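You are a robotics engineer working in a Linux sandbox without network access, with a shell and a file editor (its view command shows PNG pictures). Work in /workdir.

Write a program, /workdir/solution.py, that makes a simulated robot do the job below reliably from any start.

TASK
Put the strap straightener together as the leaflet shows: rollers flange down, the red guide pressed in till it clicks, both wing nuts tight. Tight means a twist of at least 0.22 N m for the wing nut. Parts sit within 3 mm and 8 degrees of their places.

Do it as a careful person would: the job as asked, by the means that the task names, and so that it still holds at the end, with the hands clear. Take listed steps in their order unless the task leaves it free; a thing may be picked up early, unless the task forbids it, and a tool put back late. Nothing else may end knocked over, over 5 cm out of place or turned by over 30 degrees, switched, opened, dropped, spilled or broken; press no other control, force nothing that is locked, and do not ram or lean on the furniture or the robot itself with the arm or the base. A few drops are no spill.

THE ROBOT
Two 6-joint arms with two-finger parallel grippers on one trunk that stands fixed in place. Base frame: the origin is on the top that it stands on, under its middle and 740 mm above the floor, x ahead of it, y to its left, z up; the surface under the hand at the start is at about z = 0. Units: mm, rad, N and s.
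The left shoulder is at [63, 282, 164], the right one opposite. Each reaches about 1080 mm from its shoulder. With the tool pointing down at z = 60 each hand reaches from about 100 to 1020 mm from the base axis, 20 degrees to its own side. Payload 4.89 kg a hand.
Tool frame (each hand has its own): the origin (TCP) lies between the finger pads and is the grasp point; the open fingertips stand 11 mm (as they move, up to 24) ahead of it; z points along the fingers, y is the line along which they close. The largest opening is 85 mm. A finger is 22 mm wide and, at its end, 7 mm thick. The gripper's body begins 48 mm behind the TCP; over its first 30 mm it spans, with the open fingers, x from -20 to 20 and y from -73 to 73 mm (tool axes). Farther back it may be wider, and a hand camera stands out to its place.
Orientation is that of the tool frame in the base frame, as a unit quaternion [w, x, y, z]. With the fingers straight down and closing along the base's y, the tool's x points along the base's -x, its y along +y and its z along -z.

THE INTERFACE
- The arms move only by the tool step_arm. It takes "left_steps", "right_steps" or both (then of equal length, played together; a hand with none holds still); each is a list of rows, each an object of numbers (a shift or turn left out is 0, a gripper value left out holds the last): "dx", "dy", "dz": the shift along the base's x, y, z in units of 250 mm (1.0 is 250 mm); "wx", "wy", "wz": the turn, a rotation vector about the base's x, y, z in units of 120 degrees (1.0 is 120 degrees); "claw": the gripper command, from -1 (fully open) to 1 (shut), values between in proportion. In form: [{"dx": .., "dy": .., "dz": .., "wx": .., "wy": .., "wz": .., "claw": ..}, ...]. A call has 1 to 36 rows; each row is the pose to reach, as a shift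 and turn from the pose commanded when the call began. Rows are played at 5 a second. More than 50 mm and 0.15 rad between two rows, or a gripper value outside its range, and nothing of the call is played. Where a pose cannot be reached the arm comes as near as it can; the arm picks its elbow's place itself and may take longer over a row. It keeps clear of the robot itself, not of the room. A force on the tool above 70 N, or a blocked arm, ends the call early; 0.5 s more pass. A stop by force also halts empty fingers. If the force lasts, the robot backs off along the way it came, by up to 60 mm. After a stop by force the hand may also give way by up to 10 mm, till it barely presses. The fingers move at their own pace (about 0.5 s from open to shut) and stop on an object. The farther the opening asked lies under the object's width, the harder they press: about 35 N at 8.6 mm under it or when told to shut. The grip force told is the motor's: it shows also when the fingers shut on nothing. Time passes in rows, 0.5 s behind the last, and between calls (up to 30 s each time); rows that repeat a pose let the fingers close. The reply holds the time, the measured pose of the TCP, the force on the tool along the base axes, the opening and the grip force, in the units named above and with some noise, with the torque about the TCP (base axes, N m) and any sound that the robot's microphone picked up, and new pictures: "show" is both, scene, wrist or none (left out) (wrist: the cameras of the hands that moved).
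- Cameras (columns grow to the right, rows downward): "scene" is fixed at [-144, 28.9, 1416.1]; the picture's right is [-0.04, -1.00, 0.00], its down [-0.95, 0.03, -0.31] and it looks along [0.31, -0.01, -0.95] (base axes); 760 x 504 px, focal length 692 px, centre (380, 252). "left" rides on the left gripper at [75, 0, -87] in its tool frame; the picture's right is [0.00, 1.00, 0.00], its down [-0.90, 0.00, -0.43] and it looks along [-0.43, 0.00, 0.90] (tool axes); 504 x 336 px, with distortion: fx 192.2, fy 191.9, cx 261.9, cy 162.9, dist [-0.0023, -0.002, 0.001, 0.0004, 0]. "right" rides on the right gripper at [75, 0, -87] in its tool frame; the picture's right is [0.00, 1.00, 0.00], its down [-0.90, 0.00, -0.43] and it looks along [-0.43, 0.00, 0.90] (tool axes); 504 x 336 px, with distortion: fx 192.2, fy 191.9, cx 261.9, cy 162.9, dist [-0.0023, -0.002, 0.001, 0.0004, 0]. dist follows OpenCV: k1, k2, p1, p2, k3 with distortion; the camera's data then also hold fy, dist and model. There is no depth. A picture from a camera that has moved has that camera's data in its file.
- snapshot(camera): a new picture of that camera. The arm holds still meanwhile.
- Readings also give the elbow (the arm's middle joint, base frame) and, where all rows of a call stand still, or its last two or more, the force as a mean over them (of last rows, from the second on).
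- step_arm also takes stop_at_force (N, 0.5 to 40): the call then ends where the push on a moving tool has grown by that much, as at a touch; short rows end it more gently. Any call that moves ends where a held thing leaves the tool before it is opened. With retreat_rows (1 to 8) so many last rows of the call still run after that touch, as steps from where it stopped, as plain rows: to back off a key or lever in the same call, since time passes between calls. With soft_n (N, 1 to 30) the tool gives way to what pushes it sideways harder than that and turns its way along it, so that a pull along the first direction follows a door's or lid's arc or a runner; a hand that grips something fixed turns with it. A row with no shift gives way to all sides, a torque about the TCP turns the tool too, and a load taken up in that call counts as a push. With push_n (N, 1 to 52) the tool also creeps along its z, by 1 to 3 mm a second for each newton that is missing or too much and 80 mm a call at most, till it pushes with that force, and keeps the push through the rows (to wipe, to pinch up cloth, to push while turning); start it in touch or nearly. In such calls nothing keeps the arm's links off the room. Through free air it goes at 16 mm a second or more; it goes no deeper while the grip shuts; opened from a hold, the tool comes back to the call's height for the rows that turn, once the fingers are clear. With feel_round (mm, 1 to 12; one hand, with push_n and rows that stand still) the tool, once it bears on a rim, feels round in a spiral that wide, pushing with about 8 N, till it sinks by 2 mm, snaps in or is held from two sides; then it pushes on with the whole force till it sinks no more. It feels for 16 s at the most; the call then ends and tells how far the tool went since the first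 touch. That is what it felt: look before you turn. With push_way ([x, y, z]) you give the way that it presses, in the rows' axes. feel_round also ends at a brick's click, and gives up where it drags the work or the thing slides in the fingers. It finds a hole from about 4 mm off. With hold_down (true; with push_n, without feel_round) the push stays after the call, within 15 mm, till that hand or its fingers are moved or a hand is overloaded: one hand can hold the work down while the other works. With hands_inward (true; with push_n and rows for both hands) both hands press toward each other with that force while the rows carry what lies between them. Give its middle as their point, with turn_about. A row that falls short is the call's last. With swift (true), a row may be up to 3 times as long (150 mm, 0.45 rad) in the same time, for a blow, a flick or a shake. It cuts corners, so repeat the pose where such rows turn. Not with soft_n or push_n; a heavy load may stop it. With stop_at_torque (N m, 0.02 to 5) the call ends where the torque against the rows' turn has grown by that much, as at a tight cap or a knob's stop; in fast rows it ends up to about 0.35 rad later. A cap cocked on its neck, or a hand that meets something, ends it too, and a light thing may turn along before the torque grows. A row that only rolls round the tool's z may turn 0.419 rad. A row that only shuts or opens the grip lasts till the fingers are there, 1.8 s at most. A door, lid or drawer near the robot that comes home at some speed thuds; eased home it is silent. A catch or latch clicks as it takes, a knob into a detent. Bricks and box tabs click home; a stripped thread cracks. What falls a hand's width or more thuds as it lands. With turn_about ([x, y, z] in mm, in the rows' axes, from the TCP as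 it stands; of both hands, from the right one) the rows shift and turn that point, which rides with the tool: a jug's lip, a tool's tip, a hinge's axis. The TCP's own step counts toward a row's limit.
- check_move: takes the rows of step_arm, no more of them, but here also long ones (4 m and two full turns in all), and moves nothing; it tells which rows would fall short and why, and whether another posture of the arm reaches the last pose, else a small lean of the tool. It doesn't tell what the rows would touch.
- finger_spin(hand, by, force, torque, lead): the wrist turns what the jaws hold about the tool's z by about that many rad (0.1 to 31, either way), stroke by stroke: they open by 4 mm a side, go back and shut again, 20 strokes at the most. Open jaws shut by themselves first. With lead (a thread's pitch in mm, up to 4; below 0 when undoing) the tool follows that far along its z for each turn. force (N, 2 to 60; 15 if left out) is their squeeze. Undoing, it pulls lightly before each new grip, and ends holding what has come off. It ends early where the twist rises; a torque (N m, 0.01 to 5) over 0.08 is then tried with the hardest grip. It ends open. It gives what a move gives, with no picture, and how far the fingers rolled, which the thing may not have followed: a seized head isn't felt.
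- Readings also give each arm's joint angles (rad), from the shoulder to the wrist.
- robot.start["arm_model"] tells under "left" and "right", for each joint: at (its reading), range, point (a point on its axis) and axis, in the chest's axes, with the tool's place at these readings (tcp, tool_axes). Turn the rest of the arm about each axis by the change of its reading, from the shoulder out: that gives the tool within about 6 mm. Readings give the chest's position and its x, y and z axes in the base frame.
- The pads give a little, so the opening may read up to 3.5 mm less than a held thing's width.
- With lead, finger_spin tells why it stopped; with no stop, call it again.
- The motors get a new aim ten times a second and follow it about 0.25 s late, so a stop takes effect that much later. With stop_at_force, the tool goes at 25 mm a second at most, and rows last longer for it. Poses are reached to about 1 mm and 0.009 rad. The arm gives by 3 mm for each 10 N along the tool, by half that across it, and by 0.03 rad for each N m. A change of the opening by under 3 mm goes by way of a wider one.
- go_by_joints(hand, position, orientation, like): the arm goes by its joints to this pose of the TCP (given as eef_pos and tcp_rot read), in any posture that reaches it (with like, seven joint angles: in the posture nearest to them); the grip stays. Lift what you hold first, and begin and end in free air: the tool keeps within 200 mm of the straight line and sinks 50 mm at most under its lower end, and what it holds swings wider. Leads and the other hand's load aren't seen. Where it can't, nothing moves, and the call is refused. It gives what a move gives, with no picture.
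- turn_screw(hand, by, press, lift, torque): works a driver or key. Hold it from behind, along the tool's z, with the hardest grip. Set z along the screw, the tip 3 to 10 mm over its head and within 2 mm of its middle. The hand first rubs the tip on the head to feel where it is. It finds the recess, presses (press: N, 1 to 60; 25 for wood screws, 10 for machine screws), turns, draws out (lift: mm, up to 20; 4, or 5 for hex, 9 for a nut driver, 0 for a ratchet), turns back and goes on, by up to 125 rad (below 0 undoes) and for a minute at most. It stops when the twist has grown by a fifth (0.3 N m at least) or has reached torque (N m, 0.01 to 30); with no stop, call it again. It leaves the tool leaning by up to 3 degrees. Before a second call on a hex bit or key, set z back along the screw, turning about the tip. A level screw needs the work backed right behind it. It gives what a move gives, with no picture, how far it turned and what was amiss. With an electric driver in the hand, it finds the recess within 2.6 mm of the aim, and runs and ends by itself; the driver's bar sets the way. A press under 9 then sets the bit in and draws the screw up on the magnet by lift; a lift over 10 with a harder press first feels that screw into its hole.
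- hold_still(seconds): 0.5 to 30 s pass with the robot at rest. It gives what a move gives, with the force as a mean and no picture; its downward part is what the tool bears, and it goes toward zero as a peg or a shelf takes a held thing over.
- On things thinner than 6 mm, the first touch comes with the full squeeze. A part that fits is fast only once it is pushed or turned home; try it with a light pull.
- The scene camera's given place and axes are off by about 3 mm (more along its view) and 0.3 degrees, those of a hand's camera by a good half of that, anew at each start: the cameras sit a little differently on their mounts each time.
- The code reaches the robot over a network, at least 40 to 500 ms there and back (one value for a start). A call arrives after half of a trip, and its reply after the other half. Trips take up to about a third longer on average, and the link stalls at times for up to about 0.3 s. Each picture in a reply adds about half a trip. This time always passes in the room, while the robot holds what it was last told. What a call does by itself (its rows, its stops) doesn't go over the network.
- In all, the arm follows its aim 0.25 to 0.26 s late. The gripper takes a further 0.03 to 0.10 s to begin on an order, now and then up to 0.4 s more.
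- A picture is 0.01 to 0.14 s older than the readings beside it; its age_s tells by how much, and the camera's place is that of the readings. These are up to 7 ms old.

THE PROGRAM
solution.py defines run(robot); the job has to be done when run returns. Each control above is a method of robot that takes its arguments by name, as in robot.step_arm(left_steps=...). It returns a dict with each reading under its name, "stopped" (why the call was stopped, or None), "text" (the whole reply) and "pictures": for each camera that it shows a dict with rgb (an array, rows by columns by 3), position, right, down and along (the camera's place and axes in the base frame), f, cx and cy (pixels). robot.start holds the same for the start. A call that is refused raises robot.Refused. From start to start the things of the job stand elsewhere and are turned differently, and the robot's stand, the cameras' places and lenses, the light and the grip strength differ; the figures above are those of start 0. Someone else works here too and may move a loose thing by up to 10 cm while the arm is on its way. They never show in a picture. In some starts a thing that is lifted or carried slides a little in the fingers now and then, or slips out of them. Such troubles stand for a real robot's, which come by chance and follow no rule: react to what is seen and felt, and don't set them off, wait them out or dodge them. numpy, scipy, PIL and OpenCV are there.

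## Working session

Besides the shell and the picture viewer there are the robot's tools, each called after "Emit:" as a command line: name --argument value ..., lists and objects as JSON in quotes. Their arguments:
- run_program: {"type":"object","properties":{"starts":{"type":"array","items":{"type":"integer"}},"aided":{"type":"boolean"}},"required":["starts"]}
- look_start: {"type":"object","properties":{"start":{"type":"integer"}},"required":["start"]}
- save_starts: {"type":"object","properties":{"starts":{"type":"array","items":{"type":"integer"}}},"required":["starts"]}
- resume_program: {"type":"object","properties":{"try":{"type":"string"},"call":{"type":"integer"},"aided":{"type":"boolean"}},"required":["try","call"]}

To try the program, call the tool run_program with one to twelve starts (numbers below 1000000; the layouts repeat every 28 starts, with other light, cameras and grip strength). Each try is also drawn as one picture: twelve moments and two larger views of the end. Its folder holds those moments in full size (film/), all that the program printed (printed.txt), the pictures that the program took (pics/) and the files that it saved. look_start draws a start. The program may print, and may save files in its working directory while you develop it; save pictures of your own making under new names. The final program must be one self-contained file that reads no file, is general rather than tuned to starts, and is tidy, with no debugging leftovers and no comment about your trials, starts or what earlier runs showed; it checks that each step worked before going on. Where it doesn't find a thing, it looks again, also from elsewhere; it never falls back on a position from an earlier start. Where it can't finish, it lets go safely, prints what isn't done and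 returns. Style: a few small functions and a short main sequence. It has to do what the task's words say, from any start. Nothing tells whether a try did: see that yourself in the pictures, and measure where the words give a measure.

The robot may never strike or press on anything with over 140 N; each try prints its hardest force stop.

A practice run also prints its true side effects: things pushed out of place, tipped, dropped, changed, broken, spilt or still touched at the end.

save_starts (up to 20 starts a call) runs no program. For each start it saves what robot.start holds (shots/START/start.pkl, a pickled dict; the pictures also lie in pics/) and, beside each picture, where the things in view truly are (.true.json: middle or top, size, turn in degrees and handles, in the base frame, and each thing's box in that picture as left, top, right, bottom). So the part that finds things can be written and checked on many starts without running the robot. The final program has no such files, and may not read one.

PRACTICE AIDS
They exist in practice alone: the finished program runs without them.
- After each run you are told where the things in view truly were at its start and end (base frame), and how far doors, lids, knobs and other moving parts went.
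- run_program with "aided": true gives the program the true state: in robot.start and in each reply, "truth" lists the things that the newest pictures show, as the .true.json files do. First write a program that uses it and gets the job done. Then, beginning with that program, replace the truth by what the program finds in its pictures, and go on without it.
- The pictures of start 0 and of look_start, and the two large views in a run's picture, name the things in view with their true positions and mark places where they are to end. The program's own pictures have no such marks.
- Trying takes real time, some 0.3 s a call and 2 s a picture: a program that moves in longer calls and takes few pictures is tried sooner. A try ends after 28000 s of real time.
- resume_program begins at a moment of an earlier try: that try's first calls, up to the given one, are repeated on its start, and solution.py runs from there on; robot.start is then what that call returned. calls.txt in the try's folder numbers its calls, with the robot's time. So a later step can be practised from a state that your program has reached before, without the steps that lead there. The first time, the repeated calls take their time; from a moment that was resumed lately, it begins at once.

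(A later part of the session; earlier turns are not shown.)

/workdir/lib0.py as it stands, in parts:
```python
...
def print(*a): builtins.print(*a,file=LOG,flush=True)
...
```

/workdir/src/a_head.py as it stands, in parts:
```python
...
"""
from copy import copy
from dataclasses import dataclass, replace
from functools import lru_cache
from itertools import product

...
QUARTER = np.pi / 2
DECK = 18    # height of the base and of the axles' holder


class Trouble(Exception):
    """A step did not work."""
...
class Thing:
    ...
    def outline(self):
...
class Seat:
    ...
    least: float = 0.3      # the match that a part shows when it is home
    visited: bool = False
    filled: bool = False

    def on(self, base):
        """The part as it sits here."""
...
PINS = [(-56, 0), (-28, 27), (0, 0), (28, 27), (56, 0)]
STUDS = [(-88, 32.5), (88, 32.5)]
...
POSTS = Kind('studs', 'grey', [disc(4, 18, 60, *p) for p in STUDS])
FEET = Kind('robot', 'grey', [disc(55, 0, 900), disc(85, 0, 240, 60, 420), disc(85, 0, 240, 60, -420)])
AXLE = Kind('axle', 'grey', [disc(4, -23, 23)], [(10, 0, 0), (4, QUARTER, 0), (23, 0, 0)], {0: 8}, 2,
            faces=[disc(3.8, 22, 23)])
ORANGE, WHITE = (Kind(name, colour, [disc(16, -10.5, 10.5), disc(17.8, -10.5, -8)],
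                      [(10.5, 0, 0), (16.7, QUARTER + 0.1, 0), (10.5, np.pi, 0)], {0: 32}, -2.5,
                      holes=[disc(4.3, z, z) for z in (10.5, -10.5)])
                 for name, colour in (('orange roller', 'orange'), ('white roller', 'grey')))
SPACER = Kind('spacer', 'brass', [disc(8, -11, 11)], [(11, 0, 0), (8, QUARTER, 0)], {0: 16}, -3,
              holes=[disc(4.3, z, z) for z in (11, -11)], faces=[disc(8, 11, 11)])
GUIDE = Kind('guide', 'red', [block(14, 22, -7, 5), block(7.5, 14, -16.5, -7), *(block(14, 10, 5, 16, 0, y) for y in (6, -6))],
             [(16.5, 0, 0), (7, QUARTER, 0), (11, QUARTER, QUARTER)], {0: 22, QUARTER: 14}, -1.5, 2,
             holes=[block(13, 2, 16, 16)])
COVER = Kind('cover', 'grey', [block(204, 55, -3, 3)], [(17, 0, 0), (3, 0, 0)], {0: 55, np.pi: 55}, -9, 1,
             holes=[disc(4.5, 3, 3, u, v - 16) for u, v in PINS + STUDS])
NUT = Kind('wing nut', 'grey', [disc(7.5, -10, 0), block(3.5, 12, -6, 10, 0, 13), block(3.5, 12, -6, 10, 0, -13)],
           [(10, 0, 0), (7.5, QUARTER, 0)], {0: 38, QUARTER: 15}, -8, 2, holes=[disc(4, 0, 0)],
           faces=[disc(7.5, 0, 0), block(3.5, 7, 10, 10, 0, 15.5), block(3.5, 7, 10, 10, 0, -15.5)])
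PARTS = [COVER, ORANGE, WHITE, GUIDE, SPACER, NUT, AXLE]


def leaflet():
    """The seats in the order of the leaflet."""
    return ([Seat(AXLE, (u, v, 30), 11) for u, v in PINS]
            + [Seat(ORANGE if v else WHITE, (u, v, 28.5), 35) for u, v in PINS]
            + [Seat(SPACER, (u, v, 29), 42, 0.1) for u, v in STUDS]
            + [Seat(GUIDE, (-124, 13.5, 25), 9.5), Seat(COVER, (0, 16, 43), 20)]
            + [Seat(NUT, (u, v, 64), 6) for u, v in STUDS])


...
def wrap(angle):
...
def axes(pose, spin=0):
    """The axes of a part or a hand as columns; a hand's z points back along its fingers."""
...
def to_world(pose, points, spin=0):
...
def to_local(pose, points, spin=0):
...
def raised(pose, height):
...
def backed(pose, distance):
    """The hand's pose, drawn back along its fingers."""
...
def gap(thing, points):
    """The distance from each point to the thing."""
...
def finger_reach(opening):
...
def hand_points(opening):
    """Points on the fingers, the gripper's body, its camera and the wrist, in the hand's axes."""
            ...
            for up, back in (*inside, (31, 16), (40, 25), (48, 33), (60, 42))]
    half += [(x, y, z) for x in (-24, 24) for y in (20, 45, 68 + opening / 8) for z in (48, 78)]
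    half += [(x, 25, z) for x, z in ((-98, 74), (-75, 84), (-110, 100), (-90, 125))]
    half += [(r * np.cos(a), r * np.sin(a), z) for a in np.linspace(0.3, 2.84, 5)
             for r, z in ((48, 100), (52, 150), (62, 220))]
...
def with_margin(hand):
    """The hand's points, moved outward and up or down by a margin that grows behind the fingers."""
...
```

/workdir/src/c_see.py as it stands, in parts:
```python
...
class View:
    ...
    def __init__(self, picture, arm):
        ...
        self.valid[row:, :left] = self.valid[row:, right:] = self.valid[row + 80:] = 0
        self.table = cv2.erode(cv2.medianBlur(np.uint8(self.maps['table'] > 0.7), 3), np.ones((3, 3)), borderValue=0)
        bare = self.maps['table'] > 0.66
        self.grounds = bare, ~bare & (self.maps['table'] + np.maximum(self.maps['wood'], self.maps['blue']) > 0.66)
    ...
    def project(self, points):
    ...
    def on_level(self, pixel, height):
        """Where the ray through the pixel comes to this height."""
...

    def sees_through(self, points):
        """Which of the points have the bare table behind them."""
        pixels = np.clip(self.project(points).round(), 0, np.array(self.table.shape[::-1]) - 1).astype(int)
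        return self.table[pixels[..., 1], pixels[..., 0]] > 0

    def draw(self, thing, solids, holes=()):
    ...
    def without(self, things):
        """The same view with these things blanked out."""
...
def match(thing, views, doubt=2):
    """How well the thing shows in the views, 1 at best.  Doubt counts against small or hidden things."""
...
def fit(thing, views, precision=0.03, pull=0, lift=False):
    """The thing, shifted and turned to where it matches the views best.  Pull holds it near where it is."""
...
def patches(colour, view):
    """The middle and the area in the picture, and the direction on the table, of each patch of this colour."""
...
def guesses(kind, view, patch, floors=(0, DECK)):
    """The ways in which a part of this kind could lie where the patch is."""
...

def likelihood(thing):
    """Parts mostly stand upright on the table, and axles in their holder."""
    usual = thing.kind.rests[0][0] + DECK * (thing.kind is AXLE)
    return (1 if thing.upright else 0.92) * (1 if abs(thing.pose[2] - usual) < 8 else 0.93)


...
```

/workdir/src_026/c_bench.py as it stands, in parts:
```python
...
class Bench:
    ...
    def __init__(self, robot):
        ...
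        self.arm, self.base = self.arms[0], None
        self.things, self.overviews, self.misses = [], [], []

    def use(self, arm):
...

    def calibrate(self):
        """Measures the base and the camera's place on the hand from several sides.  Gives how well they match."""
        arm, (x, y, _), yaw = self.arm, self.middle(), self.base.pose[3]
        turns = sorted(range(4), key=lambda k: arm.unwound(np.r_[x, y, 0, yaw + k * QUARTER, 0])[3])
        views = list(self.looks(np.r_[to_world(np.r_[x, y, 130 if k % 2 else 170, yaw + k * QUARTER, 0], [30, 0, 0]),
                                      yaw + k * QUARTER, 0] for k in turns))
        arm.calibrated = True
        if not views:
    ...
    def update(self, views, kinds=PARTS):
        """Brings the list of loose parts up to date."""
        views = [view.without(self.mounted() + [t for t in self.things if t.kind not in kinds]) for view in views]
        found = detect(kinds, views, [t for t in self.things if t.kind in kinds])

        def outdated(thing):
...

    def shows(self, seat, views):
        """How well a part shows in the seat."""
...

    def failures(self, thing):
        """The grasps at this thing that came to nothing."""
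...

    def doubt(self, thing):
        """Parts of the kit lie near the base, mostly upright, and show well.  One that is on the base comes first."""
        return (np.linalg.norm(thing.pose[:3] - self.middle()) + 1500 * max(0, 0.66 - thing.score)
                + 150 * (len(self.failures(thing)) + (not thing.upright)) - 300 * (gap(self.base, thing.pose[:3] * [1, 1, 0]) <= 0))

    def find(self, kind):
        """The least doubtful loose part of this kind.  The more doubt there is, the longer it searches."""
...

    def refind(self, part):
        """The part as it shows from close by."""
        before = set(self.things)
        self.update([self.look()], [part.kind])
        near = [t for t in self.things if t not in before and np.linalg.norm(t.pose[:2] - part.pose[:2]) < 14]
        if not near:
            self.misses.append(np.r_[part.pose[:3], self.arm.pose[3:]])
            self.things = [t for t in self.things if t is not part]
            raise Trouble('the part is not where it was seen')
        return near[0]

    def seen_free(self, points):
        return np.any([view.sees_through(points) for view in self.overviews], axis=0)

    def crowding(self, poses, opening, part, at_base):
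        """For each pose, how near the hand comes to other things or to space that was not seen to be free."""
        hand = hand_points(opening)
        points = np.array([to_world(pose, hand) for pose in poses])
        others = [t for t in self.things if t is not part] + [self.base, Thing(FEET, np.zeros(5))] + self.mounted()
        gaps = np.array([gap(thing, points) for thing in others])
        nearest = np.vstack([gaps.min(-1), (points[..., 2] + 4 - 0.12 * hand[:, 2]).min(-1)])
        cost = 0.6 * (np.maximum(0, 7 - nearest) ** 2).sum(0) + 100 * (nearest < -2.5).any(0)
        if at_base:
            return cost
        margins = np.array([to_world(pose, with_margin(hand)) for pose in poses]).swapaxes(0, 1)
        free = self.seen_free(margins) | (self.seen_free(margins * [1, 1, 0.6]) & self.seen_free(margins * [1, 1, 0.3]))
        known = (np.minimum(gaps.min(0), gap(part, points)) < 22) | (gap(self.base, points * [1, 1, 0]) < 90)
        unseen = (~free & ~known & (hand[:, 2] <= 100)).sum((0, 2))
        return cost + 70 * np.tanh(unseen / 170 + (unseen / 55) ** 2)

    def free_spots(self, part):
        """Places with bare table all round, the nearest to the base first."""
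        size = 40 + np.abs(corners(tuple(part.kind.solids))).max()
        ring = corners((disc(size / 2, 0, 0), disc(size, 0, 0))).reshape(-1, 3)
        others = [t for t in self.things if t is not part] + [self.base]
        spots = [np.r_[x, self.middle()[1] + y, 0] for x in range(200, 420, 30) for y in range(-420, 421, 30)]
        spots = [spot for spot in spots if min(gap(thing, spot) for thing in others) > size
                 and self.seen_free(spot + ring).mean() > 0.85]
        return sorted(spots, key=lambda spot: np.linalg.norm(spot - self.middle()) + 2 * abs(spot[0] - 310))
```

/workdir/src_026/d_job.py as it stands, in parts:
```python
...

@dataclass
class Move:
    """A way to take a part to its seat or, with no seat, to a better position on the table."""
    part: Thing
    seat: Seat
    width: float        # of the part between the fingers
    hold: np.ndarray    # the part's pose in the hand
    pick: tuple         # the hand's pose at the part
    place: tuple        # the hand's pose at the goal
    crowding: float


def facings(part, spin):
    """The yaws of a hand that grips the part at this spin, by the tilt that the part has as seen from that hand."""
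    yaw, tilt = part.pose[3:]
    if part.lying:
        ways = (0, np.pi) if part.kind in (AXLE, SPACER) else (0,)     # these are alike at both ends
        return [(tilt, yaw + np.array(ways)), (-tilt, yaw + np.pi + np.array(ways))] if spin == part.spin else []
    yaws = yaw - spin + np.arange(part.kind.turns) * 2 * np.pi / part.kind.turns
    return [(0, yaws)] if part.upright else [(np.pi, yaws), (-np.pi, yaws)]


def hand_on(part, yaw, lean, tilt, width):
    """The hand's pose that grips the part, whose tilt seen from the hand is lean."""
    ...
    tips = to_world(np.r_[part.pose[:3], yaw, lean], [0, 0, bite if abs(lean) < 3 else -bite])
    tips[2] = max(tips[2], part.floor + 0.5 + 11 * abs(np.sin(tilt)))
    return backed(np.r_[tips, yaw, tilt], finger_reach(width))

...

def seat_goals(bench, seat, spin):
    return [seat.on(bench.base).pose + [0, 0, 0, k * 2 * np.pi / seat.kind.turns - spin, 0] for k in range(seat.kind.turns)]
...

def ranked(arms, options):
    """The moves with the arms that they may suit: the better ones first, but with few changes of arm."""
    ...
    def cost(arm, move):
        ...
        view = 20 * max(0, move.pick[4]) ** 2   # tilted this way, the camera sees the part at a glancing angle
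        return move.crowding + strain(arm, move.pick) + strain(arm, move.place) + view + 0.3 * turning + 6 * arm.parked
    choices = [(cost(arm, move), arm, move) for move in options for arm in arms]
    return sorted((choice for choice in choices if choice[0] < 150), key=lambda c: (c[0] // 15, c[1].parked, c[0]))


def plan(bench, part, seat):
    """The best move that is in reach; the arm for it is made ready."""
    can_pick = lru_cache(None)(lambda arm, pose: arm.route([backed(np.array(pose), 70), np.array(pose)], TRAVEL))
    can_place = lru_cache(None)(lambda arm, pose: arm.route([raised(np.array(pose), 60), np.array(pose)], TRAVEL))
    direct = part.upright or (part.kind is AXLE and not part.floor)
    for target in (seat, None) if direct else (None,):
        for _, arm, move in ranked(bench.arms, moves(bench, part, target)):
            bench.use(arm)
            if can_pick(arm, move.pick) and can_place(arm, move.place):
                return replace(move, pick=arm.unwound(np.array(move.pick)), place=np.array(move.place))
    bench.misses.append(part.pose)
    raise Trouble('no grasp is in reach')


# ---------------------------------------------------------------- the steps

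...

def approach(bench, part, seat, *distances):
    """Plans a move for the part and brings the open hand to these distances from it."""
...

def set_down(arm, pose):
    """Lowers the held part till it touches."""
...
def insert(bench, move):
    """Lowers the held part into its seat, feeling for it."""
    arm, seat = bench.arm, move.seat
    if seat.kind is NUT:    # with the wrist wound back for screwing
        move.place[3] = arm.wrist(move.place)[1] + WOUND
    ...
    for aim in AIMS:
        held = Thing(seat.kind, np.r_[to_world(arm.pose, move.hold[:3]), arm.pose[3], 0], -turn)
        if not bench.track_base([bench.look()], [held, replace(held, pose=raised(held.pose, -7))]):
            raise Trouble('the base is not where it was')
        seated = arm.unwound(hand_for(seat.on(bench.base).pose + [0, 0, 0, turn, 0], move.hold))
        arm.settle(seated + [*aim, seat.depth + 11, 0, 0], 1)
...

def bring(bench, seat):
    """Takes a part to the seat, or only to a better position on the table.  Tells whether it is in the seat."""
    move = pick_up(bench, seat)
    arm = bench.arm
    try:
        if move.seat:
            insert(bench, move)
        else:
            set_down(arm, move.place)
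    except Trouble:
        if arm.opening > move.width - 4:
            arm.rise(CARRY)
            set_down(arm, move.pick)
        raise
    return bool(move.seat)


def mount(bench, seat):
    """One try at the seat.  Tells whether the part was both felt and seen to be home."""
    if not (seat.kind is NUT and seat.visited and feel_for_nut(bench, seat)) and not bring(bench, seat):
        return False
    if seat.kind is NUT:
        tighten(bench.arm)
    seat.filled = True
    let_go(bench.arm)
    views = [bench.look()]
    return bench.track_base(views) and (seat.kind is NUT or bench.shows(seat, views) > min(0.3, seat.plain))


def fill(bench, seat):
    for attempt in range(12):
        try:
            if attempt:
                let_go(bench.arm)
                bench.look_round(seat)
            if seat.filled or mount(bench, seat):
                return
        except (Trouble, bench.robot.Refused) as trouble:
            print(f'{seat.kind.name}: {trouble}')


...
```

```bash
cd /workdir; python3 - <<'E'
from sub import sub
sub('a_head',
"from copy import copy\n","from contextlib import contextmanager\nfrom copy import copy\n",
"""DECK = 18    # height of the base and of the axles' holder
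""","""DECK = 18                       # height of the base and of the axles' holder
LEDGES = DECK, 39, 46, 53       # heights of the base, and of the rollers, the cover and the axles on it
""",
"""    visited: bool = False
""","""    visited: bool = False   # a part has been brought here
""",
"""PARTS = [COVER, ORANGE, WHITE, GUIDE, SPACER, NUT, AXLE]
""","""PARTS = [NUT, COVER, GUIDE, SPACER, ORANGE, WHITE, AXLE]    # from the top down
""",
"""    half += [(x, y, z) for x in (-24, 24) for y in (20, 45, 68 + opening / 8) for z in (48, 78)]
    half += [(x, 25, z) for x, z in ((-98, 74), (-75, 84), (-110, 100), (-90, 125))]
""","""    half += product((-21, 21), np.linspace(6, 66 + opening / 8, 6), (48, 78))
    half += [(x, y, z) for y in (8, 23) for x, z in ((-98, 76), (-75, 86), (-108, 100), (-90, 125))]
""")
sub('c_see',
"""        self.table = cv2.erode(cv2.medianBlur(np.uint8(self.maps['table'] > 0.7), 3), np.ones((3, 3)), borderValue=0)
""","""        self.plain = {colour: cv2.erode(cv2.medianBlur(np.uint8(self.maps[colour] > 0.7), 3), np.ones((3, 3)), borderValue=0)
                      for colour in ('table', 'wood')}
""",
"""    def sees_through(self, points):
        \"\"\"Which of the points have the bare table behind them.\"\"\"
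        pixels = np.clip(self.project(points).round(), 0, np.array(self.table.shape[::-1]) - 1).astype(int)
        return self.table[pixels[..., 1], pixels[..., 0]] > 0
""","""    def behind(self, points, colour):
        \"\"\"Which of the points show plainly in this colour.\"\"\"
        pixels = np.clip(self.project(points).round(), 0, np.array(self.valid.shape[::-1]) - 1).astype(int)
        return self.plain[colour][pixels[..., 1], pixels[..., 0]] > 0
""",
"""    usual = thing.kind.rests[0][0] + DECK * (thing.kind is AXLE)
    return (1 if thing.upright else 0.92) * (1 if abs(thing.pose[2] - usual) < 8 else 0.93)
""","""    if thing.kind is AXLE and thing.upright:
        return 1 if in_hole(thing) else 0.75
    return (1 if thing.upright else 0.92) * (1 if abs(thing.pose[2] - thing.kind.rests[0][0]) < 8 else 0.93)
""",
"""def likelihood(thing):""","""def in_hole(thing):
    return thing.outline[:, 2].min() < thing.floor - 7


def likelihood(thing):""")
s=open('src/c_bench.py').read()
a=s.index('    def shows(self');b=s.index('    def failures(self')
s=s[:a]+'''    def beside_base(self, point):
        """How far the point is outside the base, seen from above."""
        return gap(self.base, point[..., :3] * [1, 1, 0])

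    def bare(self, views, kind, seat=None):
        """The views with what is mounted blanked out, but for this seat."""
        things = [other.on(self.base) for other in self.seats if other.filled and other is not seat]
        return [view.without(things + [Thing(POSTS, self.base.pose)] * (kind.colour == 'grey')) for view in views]

    def shows(self, seat, views):
        """Whether a part shows in the seat."""
        return fit(seat.on(self.base), self.bare(views, seat.kind, seat), 0.1, pull=0.05).score > seat.least

    def covered(self, seat):
        return any(other.filled and gap(Thing(other.kind, np.r_[other.at, 0, 0]), np.r_[seat.at[:2], other.at[2]]) <= 0
                   for other in self.seats[self.seats.index(seat) + 1:])

    def on_base(self, kind, seats, views):
        """The part of this kind that shows best on the base, and which of the empty seats it is in, if any."""
        views = self.bare(views, kind)
        patched = [(view, patch) for view in views for patch in patches(kind.colour, view)
                   if self.beside_base(view.on_level(patch[0], 40)) < 25]
        ways = [way for view, patch in patched for way in guesses(kind, view, patch, LEDGES)
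                if self.beside_base(way.pose) < 5 and not in_hole(way)]
        ways = sorted(ways, key=lambda way: -match(way, views, 12))[:6] + [seat.on(self.base) for seat in seats]
        best = max((fit(way, views, 0.1, 0.002, lift=True) for way in ways), key=lambda way: match(way, views, 12))
        return best, next((seat for seat in seats if not best.lying
                           and np.linalg.norm((seat.on(self.base).pose - best.pose)[:3] * [1, 1, 0.7]) < 3.5), None)

    def inspect(self, kind, views):
        """Checks the seats of this kind.  Gives a part that lies on the base instead, if there is one."""
        seats = [seat for seat in self.seats if seat.kind is kind and not self.covered(seat)]
        fastened = kind in (GUIDE, NUT)     # whether these are home can only be felt
        for seat in seats:
            seat.filled = seat.filled and (fastened or self.shows(seat, views))
        while empty := [seat for seat in seats if not seat.filled]:
            part, seat = self.on_base(kind, empty, views)
            if not seat or fastened or part.score < seat.least:
                return part if part.score > 0.4 and not in_hole(part) and not (seat and kind is NUT) else None
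            seat.filled = True

    def survey(self):
        """Takes stock: where the base is, which seats are filled, and what lies on the base or near it."""
        views = list(self.looks([self.arm.above(TRAVEL), *self.round_base()]))
        if not self.track_base(views):
            self.things = []
            self.find_base()
            raise Trouble('the base has moved')
        self.strays = []
        for kind in PARTS:
            if kind in self.handled and (stray := self.inspect(kind, views)):
                self.strays.append(stray)
                break
        self.keep(views)

    @contextmanager
    def trying(self, part, hand):
        """Remembers the grasp, unless it comes off."""
        self.misses.append(np.r_[part.pose[:3], hand[3:]])
        yield
        self.misses.pop()

    def forget(self, part):
        self.things, self.strays = ([thing for thing in things if thing is not part] for things in (self.things, self.strays))

'''+s[b:]
a=s.index('    def doubt(self');b=s.index('    def find(self')
s=s[:a]+'''    def doubt(self, thing):
        """Parts of the kit lie near the base, mostly upright, and show well."""
        return (np.linalg.norm(thing.pose[:3] - self.middle()) + 150 * len(self.failures(thing))
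                + 1500 * (max(0, 0.66 - thing.score) + 1 - likelihood(thing)))

'''+s[b:]
a=s.index('    def refind(self');b=s.index('    def free_spots(self')
s=s[:a]+'''    def refind(self, part):
        """The part as it shows from close by."""
        before = set(self.things)
        self.update([self.look()], [part.kind])
        near = [t for t in self.things if t not in before and np.linalg.norm(t.pose[:2] - part.pose[:2]) < 14]
        if not near:
            self.forget(part)
            raise Trouble('the part is not where it was seen')
        return near[0]

    def seen(self, points, colour='table'):
        return np.any([view.behind(points, colour) for view in self.overviews], axis=0)

    def crowding(self, poses, opening, part, at_base):
        """For each pose, how near the hand comes to other things or to space that was not seen to be free."""
        hand, poses = hand_points(opening), np.array(poses)
        points = np.array([to_world(pose, hand) for pose in poses])
        others = [t for t in self.things + self.strays if t is not part] + [self.base, Thing(FEET, np.zeros(5))] + self.mounted()
        gaps = np.array([gap(thing, points) for thing in others]) - 6 * (hand[:, 2] >= 48)
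        nearest = np.vstack([gaps.min(-1), (points[..., 2] + 4 - 0.12 * hand[:, 2]).min(-1)])
        cost = 0.6 * (np.maximum(0, 7 - nearest) ** 2).sum(0) + 100 * (nearest < -2.5).any(0)
        # The wrist must not lean out toward the tall things at the back of the table.
        wrists = np.array([to_world(pose, [0, 0, 310])[0] for pose in poses])
        cost += (np.maximum(0, wrists - np.maximum(poses[:, 0], self.middle()[0] + 170)) / 10) ** 2
        if at_base:
            return cost
        wooden = (points[..., 2] < DECK + 2) & self.seen(points, 'wood') & ~self.seen(points)
        margins = np.array([to_world(pose, with_margin(hand)) for pose in poses]).swapaxes(0, 1)
        free = self.seen(margins) | (self.seen(margins * [1, 1, 0.6]) & self.seen(margins * [1, 1, 0.3]))
        known = (np.minimum(gaps.min(0), gap(part, points)) < 20) | (self.beside_base(points) < 90)
        unseen = (~free & ~known & (hand[:, 2] <= 100)).sum((0, 2))
        risk = 70 if part.score > 0.6 and likelihood(part) == 1 else 250    # only a sure part is worth reaching into the unknown
        return cost + 60 * np.tanh(wooden.sum(-1) / 6) + risk * np.tanh(70 / risk * (unseen / 230 + (unseen / 75) ** 2))

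'''+s[b:]
open('src/c_bench.py','w').write(s)
sub('c_bench',
"""        self.things, self.overviews, self.misses = [], [], []
""","""        self.things, self.strays = [], []       # loose parts off the base and on it
        self.overviews, self.misses, self.handled = [], [], set()
""",
"""    def calibrate(self):
        \"\"\"Measures the base and the camera's place on the hand from several sides.  Gives how well they match.\"\"\"
        arm, (x, y, _), yaw = self.arm, self.middle(), self.base.pose[3]
        turns = sorted(range(4), key=lambda k: arm.unwound(np.r_[x, y, 0, yaw + k * QUARTER, 0])[3])
        views = list(self.looks(np.r_[to_world(np.r_[x, y, 130 if k % 2 else 170, yaw + k * QUARTER, 0], [30, 0, 0]),
                                      yaw + k * QUARTER, 0] for k in turns))
""","""    def round_base(self):
        \"\"\"Poses from which the hand's camera sees the base from its four sides.\"\"\"
        poses = [np.r_[self.middle()[:2], 130 if k % 2 else 170, self.base.pose[3] + k * QUARTER, 0] for k in range(4)]
        poses = [self.arm.unwound(np.r_[to_world(pose, [30, 0, 0]), pose[3:]]) for pose in poses]
        return sorted(poses, key=lambda pose: pose[3], reverse=bool(self.arm.pose[3] > self.arm.bearing))

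    def calibrate(self):
        \"\"\"Measures the base and the camera's place on the hand from several sides.  Gives how well they match.\"\"\"
        arm, yaw, views = self.arm, self.base.pose[3], list(self.looks(self.round_base()))
""",
"""        views = [view.without(self.mounted() + [t for t in self.things if t.kind not in kinds]) for view in views]
        found = detect(kinds, views, [t for t in self.things if t.kind in kinds])
""","""        views = [view.without(self.mounted() + self.strays + [t for t in self.things if t.kind not in kinds]) for view in views]
        found = [t for t in detect(kinds, views, [t for t in self.things if t.kind in kinds]) if self.beside_base(t.pose) > 0]
""",
"self.seen_free(spot + ring)","self.seen(spot + ring)")

s=open('src/d_job.py').read()
a=s.index('@dataclass');b=s.index('def facings')
s=s[:a]+'''@dataclass
class Grasp:
    """A way to hold a part, with the hand's poses that take it so and the part's poses that it may be brought to."""
    width: float        # of the part between the fingers
    play: float         # by which they open wider
    hold: np.ndarray    # the part's pose in the hand
    picks: list
    goals: list
    cost: float = 0


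@dataclass
class Move:
    """A way to take a part to its seat or, with no seat, to a better position on the table."""
    part: Thing
    seat: Seat
    grasp: Grasp
    pick: tuple         # the hand's pose at the part
    place: tuple        # the hand's pose at the goal
    cost: float


'''+s[b:]
a=s.index('def seat_goals');b=s.index('def ranked')
s=s[:a]+'''def seat_goals(seat, base, spin):
    return [seat.on(base).pose + [0, 0, 0, k * 2 * np.pi / seat.kind.turns - spin, 0] for k in range(seat.kind.turns)]


def table_goals(spots, height, tilt):
    """A part that is laid down points along the table, so that a hand can lean over it from either end."""
    steps = (2, 3, 4, 8, 9, 10) if abs(np.sin(tilt)) > 0.5 else range(12)
    return [np.r_[spot[:2], height, step * np.pi / 6, tilt] for spot in spots for step in steps]


def turned_goals(kind, spots, spin, lean):
    """A part is stood upright, one quarter turn at a time."""
    height, tilt, _ = next(rest for rest in kind.rests[1:] if rest[2] == spin) if abs(lean) > 3 else kind.rests[0]
    return table_goals(spots, height, np.copysign(tilt, lean))


def aligned_grasps(part, goals_for, tilts=TILTS):
    """Grasps that leave the part's lower end free.  The hand tilts on the way by as much as the part must."""
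    for spin, width in part.kind.grips.items():
        for lean, yaws in facings(part, spin):
            goals = goals_for(spin, lean)
            for tilt in tilts:
                if goals and abs(tilt + goals[0][4] - lean) < 1.07:
                    picks = [hand_on(part, yaw, lean, tilt, width) for yaw in yaws]
                    yield Grasp(width, 14, np.r_[to_local(picks[0], part.pose[:3]), 0, lean - tilt], picks, goals)


def plain_grasps(part, spots):
    """Grasps from above that need little room, to put the part down elsewhere as it lies."""
    floor, count = part.outline[:, 2].min(), 4 if part.lying or part.kind.turns <= 2 else 12
    goals = table_goals(spots, part.pose[2] - floor, part.pose[4])
    for turn in np.arange(count) * 2 * np.pi / count:
        yaw = part.pose[3] + turn
        along = axes([0, 0, 0, yaw, 0])
        length, width, _ = np.ptp(part.outline @ along, axis=0)
        for side, tilt in product((-1, 0, 1), TILTS[3:8:2]) if width < 60 and goals else ():
            tips = part.pose[:3] + side * (15 if length > 40 else 5) * along[:, 0]
            tips[2] = max(tips[2] - 6, floor + 0.5 + 11 * abs(np.sin(tilt)))
            pick = backed(np.r_[tips, yaw, tilt], finger_reach(width))
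            hold = np.r_[to_local(pick, part.pose[:3]), -turn, part.pose[4] - tilt]
            yield Grasp(width, 8, hold, [pick], goals, 40 + 4 * abs(side))


def moves(bench, part, grasps, seat=None):
    """The moves with these grasps for which there is room."""
    def roomy(poses, opening, failures=(), at_base=False):
        repeats = [sum(np.linalg.norm(wrap(pose - miss)[3:]) < 0.45 for miss in failures) for pose in poses]
        costs = bench.crowding(poses, opening, part, at_base) + 15 * np.array(repeats)
        return [(tuple(pose), cost) for pose, cost in zip(poses, costs) if cost < 100]

    for grasp in grasps:
        picks = roomy(grasp.picks, grasp.width + grasp.play, bench.failures(part), part in bench.strays)
        places = picks and roomy([hand_for(goal, grasp.hold) for goal in grasp.goals], grasp.width + 5, at_base=bool(seat))
        yield from (Move(part, seat, grasp, pick, place, grasp.cost + a + b) for (pick, a), (place, b) in product(picks, places))


def options(bench, part, seat):
    """Groups of moves for the part; a later group is for when nothing of the earlier one is in reach."""
    kind, spots = part.kind, bench.free_spots(part)[:3]
    direct = moves(bench, part, aligned_grasps(part, lambda spin, _: seat_goals(seat, bench.base, spin),
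                                               [0] if kind is NUT else TILTS), seat)
    turning = moves(bench, part, aligned_grasps(part, lambda spin, lean: turned_goals(kind, spots, spin, lean)))
    aside = moves(bench, part, plain_grasps(part, spots))
    if part in bench.strays:
        settled = kind is seat.kind and part.upright and abs(part.outline[:, 2].min() - DECK) < 3
        return [direct, aside] if settled else [aside]
    return [direct, aside] if part.upright else [chain(direct if kind is AXLE else turning, aside)]


'''+s[b:]
a=s.index('def plan(');b=s.index('# ---------------------------------------------------------------- the steps')
s=s[:a]+'''def plan(bench, part, seat):
    """The best move that is in reach; the arm for it is made ready."""
    can_pick = lru_cache(None)(lambda arm, pose: arm.route([backed(np.array(pose), 70), np.array(pose)], TRAVEL))
    can_place = lru_cache(None)(lambda arm, pose: arm.route([raised(np.array(pose), 60), np.array(pose)], TRAVEL))
    with bench.trying(part, part.pose):
        for arm, move in chain.from_iterable(ranked(bench.arms, group) for group in options(bench, part, seat)):
            bench.use(arm)
            if can_pick(arm, move.pick) and can_place(arm, move.place):
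                return replace(move, pick=arm.unwound(np.array(move.pick)), place=np.array(move.place))
        raise Trouble('no grasp is in reach')


'''+s[b:]
a=s.index('def approach(');b=s.index('def set_down')
s=s[:a]+'''def approach(bench, move, *distances):
    """Brings the open hand to these distances from the part."""
    if not bench.arm.calibrated:
        bench.calibrate()
    bench.arm.grip(move.grasp.width + move.grasp.play)
    bench.arm.travel([backed(move.pick, distance) for distance in distances])


def choose(bench, seat):
    """The part to move next: one that lies on the base, or else one for the seat, seen from close by."""
    if bench.strays and len(bench.failures(bench.strays[0])) < 8:
        return bench.strays[0]
    part = bench.find(seat.kind)
    if likelihood(part) < 0.8:      # one picture would not tell on what it stands
        return part
    move = plan(bench, part, seat)
    with bench.trying(part, move.pick):
        approach(bench, move, 70)
        return bench.refind(part)


def pick_up(bench, move):
    """Takes a last look at the part, grips it and lifts it."""
    arm, grasp = bench.arm, move.grasp
    approach(bench, move, 70, 27)
    part = fit(move.part, bench.bare([bench.look()], move.part.kind), pull=0.01)
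    bench.forget(move.part)
    if part.score < 0.25:
        raise Trouble('the part has gone')
    move.pick += part.pose - move.part.pose
    arm.settle(backed(move.pick, 27), grasp.play / 5.5)
    arm.go(move.pick, stride=9, exact=True, slack=3, stop_at_force=8)
    grasp.hold[:3] = to_local(arm.pose, part.pose[:3]) * [1, 0, 1]
    bench.handled.add(part.kind)
    if not max(3, grasp.width - 6) < arm.grip(0) < grasp.width + 4:
        raise Trouble('the fingers did not close on the part')
    arm.rise(CARRY)


'''+s[b:]
a=s.index('def bring(')
s=s[:a]+'''def bring(bench, seat):
    """Takes a part to the seat, or only to a better position on the table.  Tells whether it is in the seat."""
    move = plan(bench, choose(bench, seat), seat)
    with bench.trying(move.part, move.pick):
        pick_up(bench, move)
    arm = bench.arm
    try:
        if move.seat:
            insert(bench, move)
        else:
            set_down(arm, move.place)
    except Trouble:
        if arm.opening > max(3, move.grasp.width - 6):
            arm.rise(CARRY)
            set_down(arm, move.pick)
        raise
    return bool(move.seat)


def mount(bench, seat):
    """One try at the seat.  Tells whether the part was both felt and seen to be home."""
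    on_stud = seat.kind is NUT and seat.visited and not bench.strays and feel_for_nut(bench, seat)
    if not on_stud and not bring(bench, seat):
        return False
    if seat.kind is NUT:
        tighten(bench.arm)
    seat.filled = True
    let_go(bench.arm)
    views = [bench.look()]
    return bench.track_base(views) and (seat.kind is NUT or bench.shows(seat, views))


def assemble(bench):
    """Fills the seats in order.  It takes stock after each setback and after each step of the leaflet."""
    setbacks, sure = 0, True
    while setbacks < 24:
        try:
            if not sure:
                let_go(bench.arm)
                bench.survey()
            empty = [seat for seat in bench.seats if not seat.filled]
            if not empty:
                return
            worked = mount(bench, empty[0])
            sure = worked and not empty[0].ends_step
        except (Trouble, bench.robot.Refused) as trouble:
            print(trouble)
            worked = sure = False
        setbacks += not worked


def run(robot):
    bench = Bench(robot)
    try:
        bench.find_base()
        bench.sweep(bench.arm)
        assemble(bench)
        let_go(bench.arm)
        bench.arm.rise(170)
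    except (Trouble, robot.Refused) as trouble:
        print(trouble)
    missing = [seat.kind.name for seat in bench.seats if not seat.filled]
    print('Not done: ' + ', '.join(missing) if missing else 'The straightener is put together.')
'''
open('src/d_job.py','w').write(s)
sub('d_job',
"""    tips[2] = max(tips[2], part.floor + 0.5 + 11 * abs(np.sin(tilt)))
    return backed""","""    tips[2] = max(tips[2] - 4 * part.lying, part.floor + 0.5 + 11 * abs(np.sin(tilt)))
    return backed""",
"return move.crowding + strain","return move.cost + strain",
"""    choices = [(cost(arm, move), arm, move) for move in options for arm in arms]
    return sorted((choice for choice in choices if choice[0] < 150), key=lambda c: (c[0] // 15, c[1].parked, c[0]))
""","""    choices = [(cost(arm, move), arm, move) for move in group for arm in arms]
    choices.sort(key=lambda choice: (choice[0] // 15, choice[1].parked, choice[0]))
    return [(arm, move) for total, arm, move in choices if total < 150 + move.grasp.cost]
""","def ranked(arms, options):","def ranked(arms, group):",
"""    arm, seat = bench.arm, move.seat
""","""    arm, seat, hold = bench.arm, move.seat, move.grasp.hold
""","to_world(arm.pose, move.hold[:3])","to_world(arm.pose, hold[:3])","turn, 0], move.hold))","turn, 0], hold))")
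sub('a_head',"from itertools import product","from itertools import chain, product",
"""    visited: bool = False   #""","""    ends_step: bool = False
    visited: bool = False   #""",
"""    return ([Seat(AXLE, (u, v, 30), 11) for u, v in PINS]
            + [Seat(ORANGE if v else WHITE, (u, v, 28.5), 35) for u, v in PINS]
            + [Seat(SPACER, (u, v, 29), 42, 0.1) for u, v in STUDS]
            + [Seat(GUIDE, (-124, 13.5, 25), 9.5), Seat(COVER, (0, 16, 43), 20)]
            + [Seat(NUT, (u, v, 64), 6) for u, v in STUDS])
""","""    steps = ([Seat(AXLE, (u, v, 30), 11) for u, v in PINS],
             [Seat(ORANGE if v else WHITE, (u, v, 28.5), 35) for u, v in PINS],
             [Seat(SPACER, (u, v, 29), 42, 0.1) for u, v in STUDS] + [Seat(GUIDE, (-124, 13.5, 25), 9.5)],
             [Seat(COVER, (0, 16, 43), 20)],
             [Seat(NUT, (u, v, 64), 6) for u, v in STUDS])
    return [replace(seat, ends_step=seat is step[-1]) for step in steps for seat in step]
""")
E
./mk; grep -n "in_hole" src/*.py
```

```text
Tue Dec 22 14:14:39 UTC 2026
src/c_bench.py:139:                if self.beside_base(way.pose) < 5 and not in_hole(way)]
src/c_bench.py:154:                return part if part.score > 0.4 and not in_hole(part) and not (seat and kind is NUT) else None
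src/c_see.py:179:def in_hole(thing):
src/c_see.py:186:        return 1 if in_hole(thing) else 0.75
```

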